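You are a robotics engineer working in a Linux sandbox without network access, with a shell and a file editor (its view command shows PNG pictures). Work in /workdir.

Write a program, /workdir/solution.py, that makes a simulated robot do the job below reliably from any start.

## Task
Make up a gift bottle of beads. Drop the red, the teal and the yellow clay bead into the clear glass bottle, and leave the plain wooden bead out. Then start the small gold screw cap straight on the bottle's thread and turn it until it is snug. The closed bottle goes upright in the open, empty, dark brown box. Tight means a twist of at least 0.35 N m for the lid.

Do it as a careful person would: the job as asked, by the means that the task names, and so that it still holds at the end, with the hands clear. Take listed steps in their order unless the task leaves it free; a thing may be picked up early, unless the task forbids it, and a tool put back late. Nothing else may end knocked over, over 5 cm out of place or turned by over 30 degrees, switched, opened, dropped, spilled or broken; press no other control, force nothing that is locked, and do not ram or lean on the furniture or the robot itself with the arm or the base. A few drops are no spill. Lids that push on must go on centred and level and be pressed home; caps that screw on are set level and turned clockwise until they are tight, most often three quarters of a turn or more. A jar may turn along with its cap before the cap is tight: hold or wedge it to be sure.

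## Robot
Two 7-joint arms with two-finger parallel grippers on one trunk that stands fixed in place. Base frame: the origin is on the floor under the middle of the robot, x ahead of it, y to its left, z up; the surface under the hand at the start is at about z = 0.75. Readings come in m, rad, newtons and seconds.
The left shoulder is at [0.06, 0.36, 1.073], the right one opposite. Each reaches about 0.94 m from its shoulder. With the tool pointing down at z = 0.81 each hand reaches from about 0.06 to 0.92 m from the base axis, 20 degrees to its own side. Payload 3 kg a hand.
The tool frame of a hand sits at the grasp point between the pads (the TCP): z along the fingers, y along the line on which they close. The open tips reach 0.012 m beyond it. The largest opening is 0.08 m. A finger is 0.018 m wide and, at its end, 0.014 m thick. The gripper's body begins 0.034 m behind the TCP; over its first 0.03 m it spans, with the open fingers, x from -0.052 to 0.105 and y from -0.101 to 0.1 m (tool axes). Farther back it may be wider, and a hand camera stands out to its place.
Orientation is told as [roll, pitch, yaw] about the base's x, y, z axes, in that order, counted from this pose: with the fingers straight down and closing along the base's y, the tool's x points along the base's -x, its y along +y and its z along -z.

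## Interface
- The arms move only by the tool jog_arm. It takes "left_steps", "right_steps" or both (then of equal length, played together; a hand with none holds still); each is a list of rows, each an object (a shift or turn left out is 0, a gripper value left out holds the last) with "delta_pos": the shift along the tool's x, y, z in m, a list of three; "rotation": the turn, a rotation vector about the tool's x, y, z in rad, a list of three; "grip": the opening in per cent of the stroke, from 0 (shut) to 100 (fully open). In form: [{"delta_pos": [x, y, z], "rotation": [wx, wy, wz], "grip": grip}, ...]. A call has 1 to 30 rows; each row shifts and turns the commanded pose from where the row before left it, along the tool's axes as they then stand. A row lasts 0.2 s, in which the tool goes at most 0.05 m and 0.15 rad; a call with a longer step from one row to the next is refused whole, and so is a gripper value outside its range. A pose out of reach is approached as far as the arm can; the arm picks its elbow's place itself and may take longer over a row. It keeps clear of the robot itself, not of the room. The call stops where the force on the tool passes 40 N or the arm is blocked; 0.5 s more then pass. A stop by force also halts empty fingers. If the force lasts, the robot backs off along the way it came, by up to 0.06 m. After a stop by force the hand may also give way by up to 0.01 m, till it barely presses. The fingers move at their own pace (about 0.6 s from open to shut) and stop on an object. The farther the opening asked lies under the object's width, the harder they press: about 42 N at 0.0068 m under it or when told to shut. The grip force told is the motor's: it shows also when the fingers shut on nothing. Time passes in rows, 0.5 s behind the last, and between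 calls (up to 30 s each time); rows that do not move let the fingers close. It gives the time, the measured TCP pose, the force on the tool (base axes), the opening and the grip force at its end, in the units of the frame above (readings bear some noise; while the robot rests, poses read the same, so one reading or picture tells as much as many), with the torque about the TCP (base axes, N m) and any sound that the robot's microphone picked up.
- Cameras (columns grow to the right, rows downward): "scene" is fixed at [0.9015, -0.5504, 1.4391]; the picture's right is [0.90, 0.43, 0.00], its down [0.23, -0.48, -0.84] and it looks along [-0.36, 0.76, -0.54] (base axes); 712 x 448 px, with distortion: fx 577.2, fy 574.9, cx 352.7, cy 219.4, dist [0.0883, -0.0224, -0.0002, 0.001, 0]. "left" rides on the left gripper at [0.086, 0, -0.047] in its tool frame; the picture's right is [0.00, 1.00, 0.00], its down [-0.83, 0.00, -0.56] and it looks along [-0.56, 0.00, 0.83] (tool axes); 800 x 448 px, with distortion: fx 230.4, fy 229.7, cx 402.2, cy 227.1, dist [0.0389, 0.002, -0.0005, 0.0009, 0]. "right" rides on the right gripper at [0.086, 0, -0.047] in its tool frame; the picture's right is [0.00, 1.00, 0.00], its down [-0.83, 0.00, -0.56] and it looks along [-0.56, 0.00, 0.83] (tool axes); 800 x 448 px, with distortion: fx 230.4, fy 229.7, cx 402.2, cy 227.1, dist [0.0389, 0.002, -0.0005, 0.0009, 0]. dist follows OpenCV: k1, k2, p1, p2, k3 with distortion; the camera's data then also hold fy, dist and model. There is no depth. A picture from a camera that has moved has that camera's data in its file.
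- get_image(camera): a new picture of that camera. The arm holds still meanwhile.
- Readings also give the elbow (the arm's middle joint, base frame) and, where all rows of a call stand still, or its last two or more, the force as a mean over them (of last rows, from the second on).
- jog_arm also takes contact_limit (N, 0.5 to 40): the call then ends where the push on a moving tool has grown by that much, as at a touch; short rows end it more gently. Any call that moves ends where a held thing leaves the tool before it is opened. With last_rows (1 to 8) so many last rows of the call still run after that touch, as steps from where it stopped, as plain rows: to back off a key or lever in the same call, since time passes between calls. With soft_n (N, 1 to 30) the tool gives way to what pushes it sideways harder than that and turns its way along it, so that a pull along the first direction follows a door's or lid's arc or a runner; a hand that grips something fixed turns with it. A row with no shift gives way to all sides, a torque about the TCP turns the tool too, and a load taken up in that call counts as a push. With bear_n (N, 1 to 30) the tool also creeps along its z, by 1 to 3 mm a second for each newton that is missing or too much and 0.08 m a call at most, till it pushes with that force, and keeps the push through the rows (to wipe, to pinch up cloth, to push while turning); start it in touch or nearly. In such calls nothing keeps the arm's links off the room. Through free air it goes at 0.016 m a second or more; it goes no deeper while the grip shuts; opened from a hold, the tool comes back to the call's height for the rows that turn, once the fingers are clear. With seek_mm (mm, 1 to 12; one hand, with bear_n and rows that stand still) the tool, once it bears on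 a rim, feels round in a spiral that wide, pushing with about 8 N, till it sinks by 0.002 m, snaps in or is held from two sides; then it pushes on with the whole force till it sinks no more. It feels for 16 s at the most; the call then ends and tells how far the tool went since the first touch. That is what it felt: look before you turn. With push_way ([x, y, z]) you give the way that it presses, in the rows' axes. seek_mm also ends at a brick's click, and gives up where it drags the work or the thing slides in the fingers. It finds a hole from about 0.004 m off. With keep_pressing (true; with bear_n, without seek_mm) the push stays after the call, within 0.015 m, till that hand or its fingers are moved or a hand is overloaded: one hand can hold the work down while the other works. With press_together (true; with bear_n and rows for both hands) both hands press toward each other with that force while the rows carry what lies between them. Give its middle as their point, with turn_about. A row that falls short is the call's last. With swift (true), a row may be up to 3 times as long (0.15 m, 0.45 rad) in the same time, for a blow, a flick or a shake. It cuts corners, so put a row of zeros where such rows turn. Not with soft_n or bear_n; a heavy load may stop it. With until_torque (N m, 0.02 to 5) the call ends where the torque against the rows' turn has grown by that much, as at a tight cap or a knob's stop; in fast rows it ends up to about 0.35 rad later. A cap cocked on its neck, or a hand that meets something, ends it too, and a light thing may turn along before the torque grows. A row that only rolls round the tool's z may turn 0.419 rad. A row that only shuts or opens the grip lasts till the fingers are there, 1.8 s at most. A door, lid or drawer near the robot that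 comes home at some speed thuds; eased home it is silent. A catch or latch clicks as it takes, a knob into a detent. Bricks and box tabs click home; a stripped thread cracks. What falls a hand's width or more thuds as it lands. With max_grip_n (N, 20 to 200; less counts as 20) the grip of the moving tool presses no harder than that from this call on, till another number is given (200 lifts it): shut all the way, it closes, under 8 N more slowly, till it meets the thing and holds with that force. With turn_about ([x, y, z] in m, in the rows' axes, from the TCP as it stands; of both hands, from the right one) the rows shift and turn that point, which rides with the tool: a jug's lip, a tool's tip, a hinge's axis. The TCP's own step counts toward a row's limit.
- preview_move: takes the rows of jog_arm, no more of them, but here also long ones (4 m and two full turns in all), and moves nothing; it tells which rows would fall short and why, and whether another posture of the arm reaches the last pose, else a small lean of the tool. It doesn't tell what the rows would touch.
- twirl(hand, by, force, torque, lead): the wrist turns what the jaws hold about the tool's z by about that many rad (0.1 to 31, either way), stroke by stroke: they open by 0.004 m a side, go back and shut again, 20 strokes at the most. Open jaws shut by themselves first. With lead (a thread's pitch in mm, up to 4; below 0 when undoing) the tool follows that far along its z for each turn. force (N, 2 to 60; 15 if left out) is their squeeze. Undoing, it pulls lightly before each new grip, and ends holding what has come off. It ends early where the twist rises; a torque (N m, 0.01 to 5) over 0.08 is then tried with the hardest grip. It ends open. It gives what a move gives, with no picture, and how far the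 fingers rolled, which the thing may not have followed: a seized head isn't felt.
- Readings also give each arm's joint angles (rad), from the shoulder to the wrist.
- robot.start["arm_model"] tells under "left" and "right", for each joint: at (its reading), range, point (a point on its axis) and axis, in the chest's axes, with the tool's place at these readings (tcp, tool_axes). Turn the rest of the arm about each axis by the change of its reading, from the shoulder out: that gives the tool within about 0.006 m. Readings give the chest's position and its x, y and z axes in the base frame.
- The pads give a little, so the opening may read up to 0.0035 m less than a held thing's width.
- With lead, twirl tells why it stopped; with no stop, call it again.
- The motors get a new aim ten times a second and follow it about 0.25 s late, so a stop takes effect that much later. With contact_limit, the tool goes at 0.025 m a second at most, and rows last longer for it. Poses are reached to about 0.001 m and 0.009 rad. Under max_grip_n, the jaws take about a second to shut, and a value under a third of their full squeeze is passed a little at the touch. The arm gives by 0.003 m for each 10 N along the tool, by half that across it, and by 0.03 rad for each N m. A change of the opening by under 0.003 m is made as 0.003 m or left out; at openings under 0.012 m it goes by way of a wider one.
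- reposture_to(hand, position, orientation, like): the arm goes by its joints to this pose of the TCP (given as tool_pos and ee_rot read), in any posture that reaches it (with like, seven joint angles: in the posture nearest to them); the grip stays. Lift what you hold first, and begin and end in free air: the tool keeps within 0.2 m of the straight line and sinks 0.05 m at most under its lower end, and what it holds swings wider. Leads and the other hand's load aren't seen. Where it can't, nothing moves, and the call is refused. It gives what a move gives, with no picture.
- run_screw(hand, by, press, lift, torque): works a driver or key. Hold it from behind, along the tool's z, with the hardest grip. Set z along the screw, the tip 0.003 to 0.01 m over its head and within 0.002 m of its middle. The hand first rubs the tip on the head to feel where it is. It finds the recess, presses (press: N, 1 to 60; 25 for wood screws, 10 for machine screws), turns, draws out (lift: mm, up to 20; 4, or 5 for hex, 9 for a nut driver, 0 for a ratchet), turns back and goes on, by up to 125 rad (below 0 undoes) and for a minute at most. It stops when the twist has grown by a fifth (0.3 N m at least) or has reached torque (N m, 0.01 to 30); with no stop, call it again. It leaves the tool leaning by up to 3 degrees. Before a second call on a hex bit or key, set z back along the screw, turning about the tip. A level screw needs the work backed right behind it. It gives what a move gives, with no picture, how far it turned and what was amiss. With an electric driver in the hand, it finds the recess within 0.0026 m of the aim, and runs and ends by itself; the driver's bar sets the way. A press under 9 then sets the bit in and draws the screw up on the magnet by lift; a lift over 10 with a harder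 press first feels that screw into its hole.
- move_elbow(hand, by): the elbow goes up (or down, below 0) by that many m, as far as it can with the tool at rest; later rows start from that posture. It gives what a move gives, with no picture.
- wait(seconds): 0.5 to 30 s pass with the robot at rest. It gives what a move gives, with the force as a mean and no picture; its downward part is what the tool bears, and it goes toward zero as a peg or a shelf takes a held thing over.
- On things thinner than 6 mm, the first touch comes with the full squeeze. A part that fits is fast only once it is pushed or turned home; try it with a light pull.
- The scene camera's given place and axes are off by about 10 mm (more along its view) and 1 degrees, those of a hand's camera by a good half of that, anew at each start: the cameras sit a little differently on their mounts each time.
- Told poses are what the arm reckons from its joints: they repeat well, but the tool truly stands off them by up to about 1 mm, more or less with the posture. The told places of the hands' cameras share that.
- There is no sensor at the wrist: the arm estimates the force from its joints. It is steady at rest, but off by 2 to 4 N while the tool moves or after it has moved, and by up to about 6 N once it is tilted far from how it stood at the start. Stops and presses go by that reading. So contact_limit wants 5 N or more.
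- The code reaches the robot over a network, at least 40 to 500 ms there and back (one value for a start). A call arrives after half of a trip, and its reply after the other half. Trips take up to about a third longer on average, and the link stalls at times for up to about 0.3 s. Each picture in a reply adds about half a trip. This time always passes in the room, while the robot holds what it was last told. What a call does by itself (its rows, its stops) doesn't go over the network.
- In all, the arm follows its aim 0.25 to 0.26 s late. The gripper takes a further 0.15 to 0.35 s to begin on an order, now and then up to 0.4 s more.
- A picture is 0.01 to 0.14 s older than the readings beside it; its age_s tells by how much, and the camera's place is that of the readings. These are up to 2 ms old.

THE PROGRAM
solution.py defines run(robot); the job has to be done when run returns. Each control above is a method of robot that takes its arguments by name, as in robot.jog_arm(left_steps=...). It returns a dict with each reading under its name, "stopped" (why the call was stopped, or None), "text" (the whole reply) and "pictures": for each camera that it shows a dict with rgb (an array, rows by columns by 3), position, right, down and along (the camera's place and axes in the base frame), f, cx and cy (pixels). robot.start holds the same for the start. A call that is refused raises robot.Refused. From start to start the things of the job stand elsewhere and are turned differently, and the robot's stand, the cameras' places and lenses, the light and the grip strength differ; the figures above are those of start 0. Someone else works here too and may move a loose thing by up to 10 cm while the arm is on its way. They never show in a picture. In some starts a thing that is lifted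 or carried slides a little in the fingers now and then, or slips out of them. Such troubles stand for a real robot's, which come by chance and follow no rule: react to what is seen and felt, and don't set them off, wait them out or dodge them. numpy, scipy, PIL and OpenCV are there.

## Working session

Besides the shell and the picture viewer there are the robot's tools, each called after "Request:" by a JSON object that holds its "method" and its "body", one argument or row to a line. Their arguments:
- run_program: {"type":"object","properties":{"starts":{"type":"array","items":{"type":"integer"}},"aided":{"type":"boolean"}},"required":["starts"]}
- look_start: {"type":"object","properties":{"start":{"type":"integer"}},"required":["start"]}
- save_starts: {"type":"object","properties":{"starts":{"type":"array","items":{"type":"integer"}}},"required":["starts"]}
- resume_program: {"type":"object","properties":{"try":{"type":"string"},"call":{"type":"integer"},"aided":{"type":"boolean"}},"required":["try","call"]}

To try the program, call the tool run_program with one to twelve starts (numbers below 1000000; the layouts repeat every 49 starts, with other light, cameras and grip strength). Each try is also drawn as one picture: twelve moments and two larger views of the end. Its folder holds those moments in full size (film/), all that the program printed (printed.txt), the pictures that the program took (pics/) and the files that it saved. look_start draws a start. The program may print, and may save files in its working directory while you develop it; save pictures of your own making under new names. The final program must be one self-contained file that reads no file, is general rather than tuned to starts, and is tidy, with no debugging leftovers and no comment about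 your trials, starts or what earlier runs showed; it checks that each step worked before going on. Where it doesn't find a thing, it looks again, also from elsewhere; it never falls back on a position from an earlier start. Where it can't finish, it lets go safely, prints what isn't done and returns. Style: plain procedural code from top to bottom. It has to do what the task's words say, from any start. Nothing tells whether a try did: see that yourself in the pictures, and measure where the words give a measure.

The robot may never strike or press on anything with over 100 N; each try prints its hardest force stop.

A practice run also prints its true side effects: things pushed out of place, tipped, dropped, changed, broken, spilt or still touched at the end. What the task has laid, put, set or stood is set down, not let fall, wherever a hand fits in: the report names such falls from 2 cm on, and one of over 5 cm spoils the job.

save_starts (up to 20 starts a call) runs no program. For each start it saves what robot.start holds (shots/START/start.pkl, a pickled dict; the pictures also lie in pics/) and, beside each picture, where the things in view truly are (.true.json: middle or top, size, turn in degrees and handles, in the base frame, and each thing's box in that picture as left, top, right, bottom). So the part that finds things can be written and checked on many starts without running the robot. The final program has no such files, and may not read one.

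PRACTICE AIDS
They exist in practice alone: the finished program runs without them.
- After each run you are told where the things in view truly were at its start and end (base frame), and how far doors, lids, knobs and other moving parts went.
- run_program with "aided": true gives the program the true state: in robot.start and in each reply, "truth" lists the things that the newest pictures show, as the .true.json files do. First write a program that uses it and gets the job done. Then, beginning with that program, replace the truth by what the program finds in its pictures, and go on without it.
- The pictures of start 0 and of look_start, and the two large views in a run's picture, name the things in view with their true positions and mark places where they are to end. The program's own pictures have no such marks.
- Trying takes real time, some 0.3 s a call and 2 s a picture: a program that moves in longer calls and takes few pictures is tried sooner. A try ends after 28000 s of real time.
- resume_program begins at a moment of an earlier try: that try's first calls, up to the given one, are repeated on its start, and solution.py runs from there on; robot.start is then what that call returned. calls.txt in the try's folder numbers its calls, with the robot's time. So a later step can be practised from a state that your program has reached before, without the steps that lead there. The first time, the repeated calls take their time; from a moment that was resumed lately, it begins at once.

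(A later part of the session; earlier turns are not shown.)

```bash
cd /workdir && sed -n 1,330p dev/src.py
```

```text
"""Drop three clay beads into a glass bottle, screw its cap on and stand it in the gift box.

A pose is (x, y, z, yaw, lean): with a lean of 0 the fingers point straight down, and a lean tips
them toward the heading given by yaw, about the line on which they close.
"""
import warnings
import pickle  #D

import cv2
import numpy as np
from scipy.optimize import least_squares
from scipy.spatial.transform import Rotation

TABLE = 0.75
HOVER = 0.93                  # at this height of the TCP a hand passes over the bottle
SIDE = {"left": 1, "right": -1}
DOWN = np.diag([-1.0, 1.0, -1.0])
ZONE = (np.array([0.5, -0.66]), np.array([0.9, 0.6]))      # where things are looked for
CELL = 0.002
SURVEY = [(0.56, 0.32, 1.06, 0), (0.60, 0.22, 0.98, 0.9), (0.62, 0.10, 0.98, -0.9),
          (0.60, 0.0, 1.06, 0), (0.70, 0.14, 1.06, 0)]     # left hand; mirrored for the right

# Colours are log(R/G) and log(B/G) less those of the table, each with its tolerance.
BEADS = {"red bead": (0.69, 0.55, 0.25, 0.2), "teal bead": (-0.83, 0.58, 0.3, 0.2),
         "yellow bead": (-0.2, -0.24, 0.1, 0.22)}
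GOLD = (-0.05, 0.0, 0.16, 0.3)
DARK_GOLD = (0.05, -0.05, 0.25, 0.35)
PALE_GOLD = (-0.11, 0.1, 0.08, 0.22)
BROWN = (0.1, 0.25, 0.2, 0.2)
GLASS = (-0.12, 0.4, 0.3, 0.3)
# The least match that counts as a sighting.
SURE = {"bottle": 0.34, "closed bottle": 0.62, "fallen bottle": 0.88, "cap": 0.48,
        "upturned cap": 0.78, "cap on edge": 0.6, "box": 0.3, **dict.fromkeys(BEADS, 0.7)}
UPSET = {"bottle": ["fallen bottle"], "closed bottle": ["fallen bottle"],
         "cap": ["upturned cap", "cap on edge"]}

# Half length, half width, corner radius and height of each thing.
SHAPE = {"bottle": (0, 0, 0.033, 0.128), "closed bottle": (0, 0, 0.033, 0.132),
         "fallen bottle": (0.035, 0, 0.033, 0.066), "cap": (0, 0, 0.02, 0.016),
         "upturned cap": (0, 0, 0.02, 0.016), "cap on edge": (0.008, 0.02, 0, 0.04),
         "box": (0.05, 0.0375, 0, 0.03), **dict.fromkeys(BEADS, (0, 0, 0.0105, 0.016))}
# Height of the TCP over the table, opening on the way in, width held and squeeze.
GRASP = {"bottle": (0.122, 0.066, 0.035, 200), "closed bottle": (0.124, 0.066, 0.0385, 200),
         "fallen bottle": (0.036, 0.08, 0.065, 200), "cap": (0.0155, 0.06, 0.0385, 200),
         "upturned cap": (0.0155, 0.06, 0.0385, 200), "cap on edge": (0.022, 0.06, 0.0385, 200),
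         **dict.fromkeys(BEADS, (0.0145, 0.036, 0.018, 20))}
RING = 0.1108                 # height of the gold ring round the bottle's neck
RIM = TABLE + 0.128
LOW_LIFT = 0.016              # clears the bare table
HIGH_LIFT = 0.044             # clears small things and the box's rim
TWIST, TIGHT = 0.58, 0.45     # aimed at and accepted, in N m: well over 0.35, as readings are rough
LEAST_TURN = 2.5              # a cap that sits straight turns farther than this before it is tight
CAP_LEAN = 0.25               # a deep grip on the cap is made aslant, so that the pads don't catch
TRIES = 10                    # for each step of the job

state = {}                    # the newest readings
last_yaw = {"left": 0.0, "right": 0.0}
mount = {"left": np.zeros(6), "right": np.zeros(6)}        # how each camera sits off its place
place = {}                    # name: (x, y, yaw) of the things that stand on the table
held = {}                     # hand: (name, the pose at which it was gripped)
table = {}                    # its front edge, and the distance of each cell from other things
LOG = []  #D
def note(*a):  #D
    print("%4.0f #%d" % (state["time_s"], state["call"]), *[np.round(x, 4).tolist() if isinstance(x, (np.ndarray, float, list)) else str(x)[:110] for x in a], file=open("notes.txt", "a"))  #D
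RESUME = None  #D
class Recorder:  #D
    def __init__(self, robot):  #D
        self.robot, self.Refused = robot, robot.Refused  #D
        self.old = pickle.load(open("/workdir/runs/%s/replies.pkl" % RESUME[0], "rb"))[:RESUME[1] + 1] if RESUME else []  #D
        self.start = self.old[0][1] if RESUME else robot.start  #D
        self.replies = [("start", self.start)]  #D
    def __getattr__(self, name):  #D
        def call(**k):  #D
            if len(self.replies) < len(self.old):  #D
                kind, reply = self.old[len(self.replies)]  #D
                assert kind == name, (len(self.replies), kind, name)  #D
            else: reply = getattr(self.robot, name)(**k)  #D
            self.replies.append((name, reply))  #D
            state["call"] = len(self.replies) - 1  #D
            return reply  #D
        return call  #D
def true_of(name):  #D
    ts = state.get("truth") or []  #D
    key = {"bottle": "gift bottle", "cap": "lid", "box": "kraft gift box"}.get(name.replace(" on edge", "").split()[-1], "clay bead")  #D
    ts = [t for t in ts if t["name"] == key]  #D
    if not ts or name not in place: return ""  #D
    t = min(ts, key=lambda t: np.linalg.norm(t["centre"][:2] - place[name][:2]))  #D
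    return "err " + str(((place[name][:2] - t["centre"][:2]) * 1e3).round(1).tolist())  #D


# ---------------------------------------------------------------- moving

def heading(angle):
    return np.array([np.cos(angle), np.sin(angle)])


def wrap(angle):
    return (angle + np.pi) % (2 * np.pi) - np.pi


def tool_axes(yaw, lean):
    return Rotation.from_euler("yz", [-lean, yaw]).as_matrix() @ DOWN


def measured_axes(hand):
    return Rotation.from_euler("xyz", state[hand + "_ee_rot"]).as_matrix() @ DOWN


def pose(hand):
    """The measured pose, with the yaw counted on through whole turns."""
    axes = measured_axes(hand)
    yaw = last_yaw[hand] + wrap(np.arctan2(-axes[0, 1], axes[1, 1]) - last_yaw[hand])
    lean = np.arctan2(axes[:2, 2] @ heading(yaw), -axes[2, 2])
    return np.r_[state[hand + "_tool_pos"], yaw, lean]


def at_height(goal, z):
    return np.r_[goal[:2], z, goal[3:]]


def jog(robot, hand, rows, **options):
    """Plays the rows; tells whether they ran to their end."""
    state.update(robot.jog_arm(**{hand + "_steps": rows}, **options))
    if state["stopped"] and not options: note("STOP", hand, state["stopped"])  #D
    if hand in held and not holds(hand, held[hand][0]):
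        name = held.pop(hand)[0]
        note("LOST", name, pose(hand))  #D
        place[name] = np.r_[pose(hand)[:2], 0]
    return not state["stopped"]


def move(robot, hand, goal, pace=0.04, **options):
    """Goes straight to the goal, by at most pace in a row; tells whether nothing stopped it."""
    start, axes = pose(hand), measured_axes(hand)
    way = goal - start
    roll = Rotation.from_matrix(axes @ tool_axes(*start[3:]).T).as_rotvec()
    turn = np.hypot(*way[3:]) + np.linalg.norm(roll)
    count = int(np.ceil(max(np.linalg.norm(way[:3]) / pace, turn / 0.14, 1)))
    for first in range(0, count, 30):
        shares = np.arange(first + 1, min(first + 30, count) + 1) / count
        rows = []
        for share in shares:
            after = (Rotation.from_rotvec(roll * (1 - share)).as_matrix()
                     @ tool_axes(*(start + way * share)[3:]))
            rows.append({"delta_pos": (axes.T @ way[:3] / count).tolist(),
                         "rotation": Rotation.from_matrix(axes.T @ after).as_rotvec().tolist()})
            axes = after
        last_yaw[hand] = start[3] + way[3] * shares.mean()
        if not jog(robot, hand, rows, **options):
            return False
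    return True


def reach(robot, hand, goal, pace=0.04):
    """Moves through free air and takes up what is left of the way; tells whether it got there."""
    for _ in range(3):
        if np.all(np.abs(goal - pose(hand)) < [0.0005, 0.0005, 0.0008, 0.01, 0.01]):
            break
        if not move(robot, hand, goal, pace):
            return False
    if not np.all(np.abs(goal - pose(hand)) < [0.003, 0.003, 0.003, 0.04, 0.04]): note("SHORT", hand, goal, pose(hand), state[hand + "_joint angles"])  #D
    return np.all(np.abs(goal - pose(hand)) < [0.003, 0.003, 0.003, 0.04, 0.04])


def travel(robot, hand, goal, pace=0.04):
    """Rises clear of the things on the table, then goes to the goal."""
    here = pose(hand)
    if here[2] < HOVER - 0.005 and not move(robot, hand, at_height(here, HOVER), pace):
        return False
    return reach(robot, hand, goal, pace)


def feel(robot, hand, goal, limit=8):
    """Moves slowly and stops at a touch; tells how far short of the goal the hand is."""
    move(robot, hand, goal, pace=0.006, contact_limit=limit)
    return np.linalg.norm(goal[:3] - pose(hand)[:3])


def park(robot, hand):
    goal = np.array([0.45, 0.4 * SIDE[hand], 1.1, 0, 0])
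    if hand not in held and np.linalg.norm(goal - pose(hand)) > 0.05:
        travel(robot, hand, goal)


def other(hand):
    return "right" if hand == "left" else "left"


def open_to(robot, hand, gap):
    held.pop(hand, None)
    if abs(state[hand + "_finger_gap"] - gap) > 0.002:
        jog(robot, hand, [{"grip": gap / 0.0008}, {}])


def shut(robot, hand, squeeze=200):
    jog(robot, hand, [{"grip": 0}, {}, {}], max_grip_n=squeeze)


def holds(hand, name):
    return abs(state[hand + "_finger_gap"] - GRASP[name][2]) < 0.0055


# ---------------------------------------------------------------- seeing

def set_mount(view, offset):
    view["eye"] = view["told eye"] + view["told axes"] @ offset[:3]
    view["axes"] = view["told axes"] @ Rotation.from_rotvec(offset[3:]).as_matrix()


def project(view, points):
    lens = view["lens"]
    seen = (points - view["eye"]) @ view["axes"]
    depth = np.maximum(seen[..., 2], 1e-3)
    x, y = np.clip(seen[..., 0] / depth, -4, 4), np.clip(seen[..., 1] / depth, -4, 4)
    k1, k2, p1, p2, k3 = lens["dist"]
    r2 = np.minimum(x * x + y * y, 5.0)
    gain = 1 + r2 * (k1 + r2 * (k2 + r2 * k3))
    column = (x * gain + 2 * p1 * x * y + p2 * (r2 + 2 * x * x)) * lens["f"] + lens["cx"]
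    row = (y * gain + p1 * (r2 + 2 * y * y) + 2 * p2 * x * y) * lens["fy"] + lens["cy"]
    return np.stack([column, row], -1).astype(np.float32)


def sample(view, points):
    """Brightness and colour at a grid of points; NaN where they aren't seen."""
    return cv2.remap(view["tone"], project(view, points), None, cv2.INTER_LINEAR,
                     borderValue=(np.nan,) * 3)


def blank(view, points):
    """Blanks out the part of the picture that a convex body with these corners covers."""
    mask = np.zeros(view["tone"].shape[:2], np.uint8)
    cv2.fillConvexPoly(mask, cv2.convexHull(project(view, points).astype(np.int32)), 1)
    view["tone"][mask > 0] = np.nan


def blank_bottle(view, xy, foot):
    blank(view, np.vstack([np.r_[xy, foot + z] + radius * spokes(16)
                           for z, radius in ((0, 0.036), (0.092, 0.036), (0.134, 0.023))]))


def plane(low, high, step, z):
    x, y = np.meshgrid(np.arange(low[0], high[0], step), np.arange(low[1], high[1], step),
                       indexing="ij")
    return np.dstack([x, y, np.full_like(x, z)])


def patch(centre, size, step, z):
    return plane(centre[:2] - size, centre[:2] + size + step / 2, step, z)


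def spokes(count):
    return np.c_[heading(np.arange(count) * 2 * np.pi / count).T, np.zeros(count)]


def steepness(view, points):
    ray = view["eye"] - points
    return ray[..., 2] / np.linalg.norm(ray, axis=-1)


def take_view(robot, hand):
    """A picture from that hand, without the hand itself, in tones relative to the table's."""
    reply = robot.get_image(camera=hand)  #D
    state["truth"] = reply.get("truth")  #D
    picture = reply["pictures"][hand]  #D
    #F picture = robot.get_image(camera=hand)["pictures"][hand]
    red, green, blue = cv2.split(np.log(picture["rgb"].astype(np.float32) + 8))
    view = {"hand": hand, "lens": picture, "tone": np.dstack([green, red - green, blue - green]),
            "told eye": np.array(picture["position"]),
            "told axes": np.array([picture["right"], picture["down"], picture["along"]]).T}
    set_mount(view, mount[hand])
    profile = ((-0.006, 0.018), (0.022, 0.018), (-0.004, -0.034), (0.04, -0.02))
    finger = np.array([(x, y + state[hand + "_finger_gap"] / 2, z)
                       for x in (-0.013, 0.013) for y, z in profile])
    body = np.array([(0.03, y, z) for y in (-0.1, 0, 0.1) for z in (-0.027, -0.06)])
    for part in (finger, finger * [1, -1, 1], body):
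        blank(view, pose(hand)[:3] + part @ measured_axes(hand).T)
    grid = plane((0.56, -0.6), (max(0.77, view["eye"][0] + 0.12), 0.6), 0.004, TABLE)
    view["tone"] -= np.nanmedian(sample(view, grid)[steepness(view, grid) > 0.45], 0)
    if hand in held and state["truth"]: note("held", held[hand][0], min([(np.linalg.norm(t["centre"] - pose(hand)[:3]), ((t["centre"] - pose(hand)[:3]) @ measured_axes(hand) * 1e3).round(1).tolist(), t["tilt"]) for t in state["truth"] if t["name"] in ("lid", "clay bead", "gift bottle") and t["name"][-3:] == {"cap": "lid"}.get(held[hand][0][-3:], held[hand][0][-3:])] or [(0, "unseen")])[1:])  #D
    LOG.append(dict({k: x for k, x in view.items() if k != "tone"}, truth=state["truth"], pose=pose(hand), gap=state[hand + "_finger_gap"], place=dict(place), held=dict(held), mount=mount[hand], t=state["time_s"]))  #D
    return view


def likeness(tone, colour):
    red, blue = (tone[..., 1] - colour[0]) / colour[2], (tone[..., 2] - colour[1]) / colour[3]
    return np.nan_to_num(np.exp(-(red ** 2 + blue ** 2) ** 2))


def ring_mean(image, inner, outer, step):
    """The mean over a ring round each cell."""
    size = int(outer / step) + 1
    radius = np.hypot(*np.mgrid[-size:size + 1, -size:size + 1]) * step
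    kernel = ((radius >= inner) & (radius <= outer)).astype(np.float32)
    return cv2.filter2D(image, -1, kernel / kernel.sum(), borderType=cv2.BORDER_REPLICATE)


def peak(view, grid, score):
    score = np.where(steepness(view, grid) > 0.5, score, 0)
    index = np.unravel_index(score.argmax(), score.shape)
    return grid[index], float(score[index])


def contrast(view, points, way):
    return np.nan_to_num(sample(view, points + way) - sample(view, points - way))


def find_bead(view, low, high, colour):
    """A round spot of the bead's colour, with none of that colour round it."""
    grid = plane(low - 0.022, high + 0.022, 0.001, TABLE + 0.008)
    tone = sample(view, grid)
    like = likeness(tone, colour)
    score = (ring_mean(like, 0, 0.008, 0.001)
             - 2 * ring_mean(like + np.isnan(tone[..., 0]), 0.017, 0.022, 0.001))
    point, score = peak(view, grid[22:-22, 22:-22], score[22:-22, 22:-22])
    weight = like * (np.linalg.norm(grid - point, axis=2) < 0.022) + 1e-12
    return np.r_[np.average(grid.reshape(-1, 3), 0, weight.ravel()), 0], score


def ring_match(view, grid, count):
    score, to_blue = 0, np.float32([[1, 0], [0, 0], [1, 1]])
    for way in spokes(count):
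        inner, ring, outer = [sample(view, grid + radius * way) @ to_blue
                              for radius in (0.0145, 0.0185, 0.0225)]
        match = np.tanh((np.minimum(inner, outer) - ring) / [0.12, 0.06]).mean(-1)
        score = score + np.nan_to_num(np.maximum(match, -0.15))
    return score / count


def find_bottle(view, low, high):
    """The gold ring at the neck: a thin circle with less blue than the glass beside it."""
```

```bash
cd /workdir && sed -n 330,760p dev/src.py
```

```text
    """The gold ring at the neck: a thin circle with less blue than the glass beside it."""
    grid = plane(low, high, 0.002, TABLE + RING)
    grid = patch(peak(view, grid, ring_match(view, grid, 20))[0], 0.003, 0.0002, TABLE + RING)
    point, score = peak(view, grid, cv2.GaussianBlur(ring_match(view, grid, 60), (0, 0), 2))
    return np.r_[point, 0], score


def hollow_match(view, grid, count):
    return np.mean([np.tanh(contrast(view, grid + 0.017 * way, 0.0017 * way)[..., 0] / 0.2)
                    for way in spokes(count)], 0)


def find_upturned_cap(view, low, high):
    """A bright rim round a dark gold hollow."""
    grid = plane(low, high, 0.0015, TABLE + 0.0155)
    gold = ring_mean(likeness(sample(view, grid), DARK_GOLD), 0, 0.021, 0.0015)
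    point, _ = peak(view, grid, gold * hollow_match(view, grid, 16))
    grid = patch(point, 0.002, 0.00025, point[2])
    point, score = peak(view, grid, hollow_match(view, grid, 48))
    return np.r_[point, 0], score


def cap_match(view, grid, count, width):
    """The cap's top is less red than its own wall and the table."""
    score = 0
    for way in spokes(count):
        step = contrast(view, grid + 0.0195 * way, width * way)
        score = (score + 0.6 * np.tanh(step[..., 1] / 0.04)
                 + 0.4 * np.tanh(np.hypot(step[..., 0], step[..., 2]) / 0.15))
    return score / count


def find_disc(view, grid, outline):
    """An even gold disc among the cells where the outline matches."""
    tone = sample(view, grid)
    gold = ring_mean(likeness(tone, GOLD), 0, 0.015, 0.002)
    tone = np.nan_to_num(tone) * np.float32([0.5, 1, 1])
    uneven = (ring_mean(tone ** 2, 0, 0.015, 0.002) - ring_mean(tone, 0, 0.015, 0.002) ** 2).sum(2)
    point, score = peak(view, grid, outline * gold * np.exp(-uneven / 0.12 ** 2))
    grid = patch(point, 0.004, 0.00025, point[2])
    point, _ = peak(view, grid, cv2.GaussianBlur(cap_match(view, grid, 48, 0.0018), (0, 0), 2))
    return np.r_[point, 0], score


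def find_cap(view, low, high):
    grid = plane(low, high, 0.002, TABLE + 0.0138)
    found, score = find_disc(view, grid, cap_match(view, grid, 20, 0.003))
    hollow = hollow_match(view, patch(found, 0.002, 0.0005, TABLE + 0.0155), 24).max()
    return found, score * (hollow < SURE["upturned cap"])


def find_closed_bottle(view, low, high):
    """The cap's disc, with an edge all round and glass below it."""
    grid = plane(low, high, 0.002, TABLE + 0.13)
    glass = ring_mean(likeness(sample(view, grid - [0, 0, 0.07]), GLASS), 0, 0.03, 0.002)
    steps = np.array([contrast(view, grid + 0.0195 * way, 0.003 * way) for way in spokes(20)])
    edge = np.tanh(np.linalg.norm(steps / [0.2, 0.05, 0.2], axis=-1)).mean(0)
    return find_disc(view, grid, edge ** 3 * np.minimum(glass / 0.4, 1))


def box_match(view, grid, yaw, width):
    """The rim is darker within than without; the outline is bluer within than the table."""
    score = 0
    for wall in range(4):
        way = np.r_[heading(yaw + wall * np.pi / 2), 0]
        out, half = SHAPE["box"][wall % 2], SHAPE["box"][1 - wall % 2]
        facing = (view["eye"] - grid.mean((0, 1))) @ way > out
        for along in np.linspace(-0.85, 0.85, 6) * half:
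            points = grid + out * way + along * np.cross([0, 0, 1], way)
            rim = contrast(view, points - facing * 0.002 * way, width * way)[..., 0]
            outline = contrast(view, points - [0, 0, facing * 0.029], width * way)[..., 2]
            score = score + np.tanh(rim / 0.6) - np.tanh(outline / 0.3)
    return score / 48


def fit_outline(view, match, point, yaw, stages):
    for size, step, turn, count, width in stages:
        grid = patch(point, size, step, point[2])
        fits = [(*peak(view, grid, match(view, grid, angle, width)), angle)
                for angle in yaw + np.linspace(-turn, turn, count)]
        point, score, yaw = max(fits, key=lambda fit: fit[1])
    return np.r_[point, yaw], score


def find_box(view, low, high):
    grid = plane(low, high, 0.003, TABLE + 0.029)
    tone = sample(view, grid)
    dark = likeness(tone, BROWN) * (tone[..., 0] < -0.25)
    point, share = peak(view, grid, ring_mean(dark, 0, 0.036, 0.003))
    found, score = fit_outline(view, box_match, point, 0, [
        (0.027, 0.003, np.pi / 2, 19, 0.005), (0.005, 0.0005, 0.12, 9, 0.003),
        (0.0015, 0.00025, 0.03, 7, 0.0025)])
    return found, share * score


def glass_match(view, grid, yaw, width):
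    """The outline of a bottle that lies with its foot toward yaw is bluer within than without."""
    foot, side = np.r_[heading(yaw), 0], np.r_[heading(yaw + np.pi / 2), 0]
    ray = view["eye"] - grid.mean((0, 1))
    wider = np.hypot(1, ray @ side / ray[2])
    score = 0
    for along, across, angle in ((0.064, 0.008, 0), (0.064, 0.024, 0), (0.05, 0.033, 1.57),
                                 (0.015, 0.033, 1.57), (-0.018, 0.033, 1.57),
                                 (-0.031, 0.029, 2.2), (-0.04, 0.022, 2.2)):
        for axes in (np.array([foot, side]), np.array([foot, -side])):
            points = grid + [along, across * wider] @ axes
            step = contrast(view, points, width * heading(angle) @ axes)
            score = score - np.tanh(step[..., 2] / 0.15)
    return score / 14


def band_match(view, grid, yaw, width):
    """The wall of a cap on edge, with its axis along yaw, is less red than what shows beside it."""
    axis, side = np.r_[heading(yaw), 0], np.r_[heading(yaw + np.pi / 2), 0]
    ray = view["eye"] - grid.mean((0, 1))
    band = [grid + 0.0195 * (np.sin(angle) * side + [0, 0, np.cos(angle)])
            for angle in np.arctan2(ray @ side, ray[2]) / 2 + np.linspace(-0.9, 0.9, 7)]
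    steps = np.array([[contrast(view, points + 0.008 * way, width * way)[..., 1] for points in band]
                      for way in (axis, -axis)])
    gold = np.mean([likeness(sample(view, points), PALE_GOLD) for points in band], 0)
    return gold * np.tanh(steps / 0.06).mean(1).min(0)


def fit_patches(view, grid, like, radius, match, stages):
    """Tries an outline on the three best patches of a colour, where no other thing was seen."""
    shares, fits = ring_mean(like * (room_at(grid) > 0), 0, radius, 0.003), []
    for _ in range(3):
        point, share = peak(view, grid, shares)
        shares[np.linalg.norm(grid - point, axis=2) < 0.08] = 0
        found, score = fit_outline(view, match, point, 0, stages)
        fits.append((found, min(2 * share, 1) * score))
    return max(fits, key=lambda fit: fit[1])


def find_fallen_bottle(view, low, high):
    grid = plane(low, high, 0.003, TABLE + 0.033)
    tone = sample(view, grid)
    glass = likeness(tone, GLASS) * (tone[..., 0] > -0.5)
    return fit_patches(view, grid, glass, 0.028, glass_match, [
        (0.036, 0.003, np.pi, 37, 0.007), (0.006, 0.001, 0.12, 9, 0.004)])


def find_cap_on_edge(view, low, high):
    grid = plane(low, high, 0.003, TABLE + 0.0195)
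    gold = likeness(sample(view, grid + [0, 0, 0.016]), PALE_GOLD)
    gold *= grid[..., 0] > table["edge"] + 0.025
    return fit_patches(view, grid, gold, 0.008, band_match, [
        (0.02, 0.002, np.pi / 2, 13, 0.004), (0.004, 0.0005, 0.2, 9, 0.003)])


def find(view, name, near=None, size=0.14):
    """The best match for that thing, as (x, y, z, yaw), and how good it is."""
    low, high = ZONE if near is None else (near[:2] - size, near[:2] + size)
    if name in BEADS:
        return find_bead(view, low, high, BEADS[name])
    finders = {"bottle": find_bottle, "closed bottle": find_closed_bottle,
               "fallen bottle": find_fallen_bottle, "cap": find_cap,
               "upturned cap": find_upturned_cap, "cap on edge": find_cap_on_edge, "box": find_box}
    return finders[name](view, low, high)


def spot(view, name):
    """Looks for a thing at its known place, then round about; notes where it is."""
    for size, least in ((0.016, 0.8 * SURE[name]), (0.14, SURE[name])):
        found, score = find(view, name, place[name], size)
        if score > least:
            moved = np.linalg.norm(found[:2] - place[name][:2])  #D
            place[name] = found[[0, 1, 3]]
            note("see", name, place[name], "s %.2f d %.1f" % (score, moved * 1e3), true_of(name))  #D
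            return True
    note("MISS", name, "%.2f" % score)  #D
    return False


def survey_views(robot, hand, shift=0.0):
    park(robot, other(hand))
    open_to(robot, hand, 0.08)
    for x, y, z, yaw in SURVEY:
        if travel(robot, hand, np.array([x + shift, y * SIDE[hand], z, yaw * SIDE[hand], 0])):
            yield take_view(robot, hand)


def agreeing(views, name):
    """The largest group of sightings at one place, each as (view, ray in the camera, find)."""
    sightings = [(view, *find(view, name)) for view in views]
    sightings = [one for one in sightings if one[2] > SURE[name]]
    groups = [[one for one in sightings if np.linalg.norm(one[1][:2] - found[:2]) < 0.03]
              for _, found, _ in sightings]
    group = max(groups, key=lambda group: sum(one[2] for one in group), default=[])
    return [(view, (found[:3] - view["eye"]) @ view["axes"], found) for view, found, _ in group]


def landing(view, ray, found):
    """Where a sighting's ray meets the thing's height, and the weight that this deserves."""
    way = view["axes"] @ ray
    length = np.linalg.norm(way)
    point = view["eye"] + way * (found[2] - view["eye"][2]) / way[2]
    return point[:2], (way[2] / length) ** 2 / (0.002 * length)


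def position(track):
    points, weights = map(np.array, zip(*[landing(*one) for one in track]))
    return np.r_[np.average(points, 0, weights ** 2), track[weights.argmax()][2][3]]


def mount_misfit(offsets, views, tracks):
    for view in views:
        set_mount(view, offsets[:6] if view["hand"] == "left" else offsets[6:])
    misfit = [offsets / np.tile([0.005] * 3 + [0.01] * 3, 2)]
    for track in tracks.values():
        means = []
        for hand in SIDE:
            landings = [landing(*one) for one in track if one[0]["hand"] == hand]
            if landings:
                points, weights = map(np.array, zip(*landings))
                means.append(np.average(points, 0, weights ** 2))
                misfit.append(((points - means[-1]) * weights[:, None]).ravel())
        if len(means) == 2:
            misfit.append((means[0] - means[1]) / 0.0013)
    return np.concatenate(misfit)


def map_table(views):
    """Finds the table's front edge and whatever lies on it besides the things of the job."""
    grid = plane(ZONE[0] - 0.06, ZONE[1] + 0.06, CELL, TABLE + 0.006)
    layers = []
    for view in views:
        if "bottle" in place:
            blank_bottle(view, place["bottle"][:2], TABLE)
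        layers.append(np.where(steepness(view, grid)[..., None] > 0.5, sample(view, grid), np.nan))
    tone = np.nanmedian(layers, 0)
    floor = np.nanmedian(tone[:80, :, 1], 1) > 0.1
    table["edge"] = grid[np.flatnonzero(floor).max(initial=0), 0, 0]
    tone = np.nan_to_num(tone).astype(np.float32)
    tone[grid[..., 0] < table["edge"] + 0.012] = 0
    ground = (cv2.medianBlur(np.clip(128 + 100 * tone, 0, 255).astype(np.uint8), 61) - 128.0) / 100
    change = cv2.GaussianBlur(tone, (0, 0), 1) - ground
    busy = np.linalg.norm(change / [0.4, 0.07, 0.08], axis=2) > 1.3
    for name in place:
        busy &= distance_to(name, grid) > (0.02 if name in ("box", "cap") else 0.01)
    busy = cv2.morphologyEx(busy.astype(np.uint8), cv2.MORPH_OPEN, np.ones((5, 5), np.uint8))
    table["room"] = cv2.distanceTransform(1 - busy, cv2.DIST_L2, 5) * CELL
    cv2.imwrite("map.png", np.vstack([np.clip(128 + 150 * tone, 0, 255), np.dstack([np.clip(table["room"] * 4000, 0, 255)] * 3)]).astype("u1"))  #D


def survey(robot):
    """Finds all things, and how the cameras sit from how their pictures agree on them."""
    views = []
    for shift in (0.0, 0.05):
        for hand in SIDE:
            views += survey_views(robot, hand, shift)
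        tracks = {name: agreeing(views, name) for name in ("bottle", "cap", "box", *BEADS)}
        offsets = least_squares(mount_misfit, np.r_[mount["left"], mount["right"]], loss="soft_l1",
                                x_scale=0.005, args=(views, tracks)).x
        mount.update(left=offsets[:6], right=offsets[6:])
        misfit = mount_misfit(offsets, views, tracks)  #D
        note("survey", {n[:4]: len(t) for n, t in tracks.items()}, (offsets * 1e3).round(1), "rms %.2f" % misfit.std())  #D
        for view in views:
            set_mount(view, mount[view["hand"]])
        if all(len(track) > 1 for track in tracks.values()):
            break
    place.update({name: position(track) for name, track in tracks.items() if track})
    map_table(views)
    note("edge", float(table["edge"]))  #D


def search(robot, name):
    """Looks over the whole table for a thing; tells its name, or what it is called if upset."""
    place.pop(name, None)
    views = []
    for shift, least in ((0.0, 2), (0.05, 1)):
        for hand in SIDE:
            views += survey_views(robot, hand, shift)
        tracks = {form: agreeing(views, form) for form in (name, *UPSET.get(name, []))}
        form = max(tracks, key=lambda form: len(tracks[form]))
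        if len(tracks[form]) >= least:
            place[form] = position(tracks[form])
            note("found", form, place[form], [len(t) for t in tracks.values()], true_of(form))  #D
            return form
    raise RuntimeError(f"the {name} is nowhere to be seen")


# ---------------------------------------------------------------- planning

def shoulder(hand):
    return np.array([0.06, 0.36 * SIDE[hand], 1.073])


def distance_from(hand, xy):
    return np.linalg.norm(xy[..., :2] - shoulder(hand)[:2], axis=-1)


def bearing(hand, xy):
    return np.arctan2(xy[1] - shoulder(hand)[1], xy[0] - shoulder(hand)[0])


def in_reach(hand, goal):
    """Whether the wrist stays well within the arm's length, and its last joint within its range."""
    fingers = tool_axes(*goal[3:])[:, 2]
    flange = goal[:3] - 0.21 * fingers - shoulder(hand)
    stretch = np.hypot(flange @ fingers, np.linalg.norm(np.cross(flange, fingers)) - 0.088)
    return stretch < 0.7 and -1.8 < (bearing(hand, goal) - goal[3]) * SIDE[hand] < 3.35


def distance_to(name, points):
    """How far points lie beside a thing on the table."""
    along, offset = heading(place[name][2]), points[..., :2] - place[name][:2]
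    beyond = np.abs(offset @ np.array([along, [-along[1], along[0]]]).T) - SHAPE[name][:2]
    return np.linalg.norm(np.maximum(beyond, 0), axis=-1) - SHAPE[name][2]


def room_at(points):
    cells = np.round((points[..., :2] - (ZONE[0] - 0.06)) / CELL).astype(int)
    cells = np.clip(cells, 0, np.array(table["room"].shape) - 1)
    return table["room"][cells[..., 0], cells[..., 1]]


def hand_points(gap, yaw, lean):
    """Points on the fingers, the gripper's body and the wrist, from the TCP in the base's axes."""
    fingers = [(x, side * (gap / 2 + y), z) for side in (1, -1) for x in (-0.009, 0.009)
               for y, z in ((0, 0.012), (0.014, 0.012), (0.017, 0), (0.024, -0.017))]
    body = [(x, y, z) for x in np.linspace(-0.052, 0.105, 9) for y in np.linspace(-0.1, 0.1, 11)
            for z in (-0.034, -0.09)]
    wrist = [point + [0, 0, z] for point in 0.052 * spokes(8) for z in (-0.13, -0.17, -0.21, -0.25)]
    return np.array(fingers + body + wrist) @ tool_axes(yaw, lean).T


def crowding(points, ignore):
    """0 where the points keep well clear of all things, 1 or more where they touch one."""
    height = points[..., 2] - TABLE
    gaps = [(np.maximum(room_at(points), height - 0.008), 0.015, 1),
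            (np.maximum(table["edge"] + 0.39 - points[..., 0], height - 0.25), 0.02, 2)]
    for name in place.keys() - set(ignore):
        gap = np.maximum(distance_to(name, points), height - SHAPE[name][3])
        gaps.append((gap, 0.025, 6) if "bottle" in name else (gap, 0.015, 2))
    return sum(weight * np.maximum(1 - gap.min(-1) / margin, 0) ** 2
               for gap, margin, weight in gaps)


def poses_over(hand, xy, z, least_lean=0):
    """For each yaw, the pose at that point which leans least and is still in reach."""
    for turn in np.arange(-4, 9.1, 0.25) * np.pi / 8:
        yaw = bearing(hand, xy) - SIDE[hand] * turn
        for lean in np.arange(least_lean, 0.61, 0.05) * np.sign(np.cos(turn)):
            goal = np.array([xy[0], xy[1], z + 0.005 * abs(lean), yaw, lean])
            if in_reach(hand, goal) and in_reach(hand, at_height(goal, HOVER)):
                yield goal
                break


def grasp_cost(hand, goal, name):
    points = goal[:3] + hand_points(GRASP[name][1], *goal[3:])
    too_low = points[16:, 2].min() < TABLE + 0.012
    return (crowding(points, [name]) + 20 * too_low + 3 * abs(goal[4])
            + 0.08 * abs(goal[3] - bearing(hand, goal)) + 2 * distance_from(hand, goal))


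def plan_grasp(name, hands=tuple(SIDE)):
    choices = [(hand, goal) for hand in hands
               for goal in poses_over(hand, place[name], TABLE + GRASP[name][0])]
    if not choices:
        raise RuntimeError(f"the {name} is out of reach")
    return min(choices, key=lambda choice: grasp_cost(*choice, name))


def level_pose(hand, xy, z, way):
    """A hand that lies level with its camera up, the fingers pointing that way."""
    return np.r_[xy[:2], z, way + np.pi * SIDE[hand], 0.03 - np.pi / 2]


def plan_hold(hand, xy, ignore=("bottle", "cap", *BEADS)):
    """The level pose round a bottle's body that has most room on its way in, and its crowding."""
    choices = []
    for swing in (0.8, 0.68, 0.92, 0.55, 1.05):
        way = bearing(hand, xy) - swing * SIDE[hand]
        goal = level_pose(hand, xy[:2] - 0.002 * heading(way), TABLE + 0.0535, way)
        points = goal[:3] + hand_points(0.08, *goal[3:])
        points = np.vstack([points, points + np.r_[0.03 * heading(goal[3]), 0]])
        choices.append((crowding(points, ignore), goal))
        if choices[-1][0] == 0:
            break
    return min(choices, key=lambda choice: choice[0])


def free_ground(name, points):
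    """How much room that thing would have round it at each of these points."""
    gaps = [room_at(points)] + [distance_to(rest, points) for rest in place if rest != name]
    return np.min(gaps, 0) - SHAPE[name][2]


def way_is_free(name, xy):
    return free_ground(name, np.linspace(place[name][:2], xy[:2], 60)).min() > 0.004


def spot_cost(name, xy):
    """How poor a place is for the bottle or the cap: too far for a hand, or too crowded."""
    stretch = max(distance_from(hand, xy) for hand in (SIDE if name == "bottle" else ["left"]))
    cost = (max(stretch - 0.755, 0) / 0.015) ** 2
    for rest in (["cap", *BEADS] if name == "bottle" else ["bottle"]):
        if rest in place:
            wanted = 0.135 if rest in BEADS else 0.16
            cost += (max(wanted - np.linalg.norm(place[rest][:2] - xy), 0) / 0.025) ** 2
    return cost + (2 * plan_hold("right", xy)[0] if name == "bottle" else 0)


def free_spots(name, hands):
    """Places for that thing which these hands reach, with a cost for tight room or a near edge."""
    low, high = (table["edge"] + 0.055, -0.22), (table["edge"] + 0.25, 0.125)
    points = plane(low, high, 0.015, 0)[..., :2].reshape(-1, 2)
    return [(xy, 20 * max(0.03 - room, 0) + 5 * max(table["edge"] + 0.15 - xy[0], 0))
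            for xy, room in zip(points, free_ground(name, points))
            if room > 0.012 and all(distance_from(hand, xy) < 0.755 for hand in hands)]


def cheapest(choices):
    if not choices:
        raise RuntimeError("there is no room left on the table")
    return min(choices, key=lambda choice: choice[0])[1]


def better_spot(name):
    """A free place that is clearly better than the one where the thing stands, or None."""
    staying = spot_cost(name, place[name][:2]) - 1
    if staying <= 0:
        return None
    return cheapest([(staying, None)] + [
        (cost + spot_cost(name, xy) + 0.5 * np.linalg.norm(xy - place[name][:2])
         + 0.6 * (not way_is_free(name, xy)), xy) for xy, cost in free_spots(name, ["left"])])


# ---------------------------------------------------------------- handling
```

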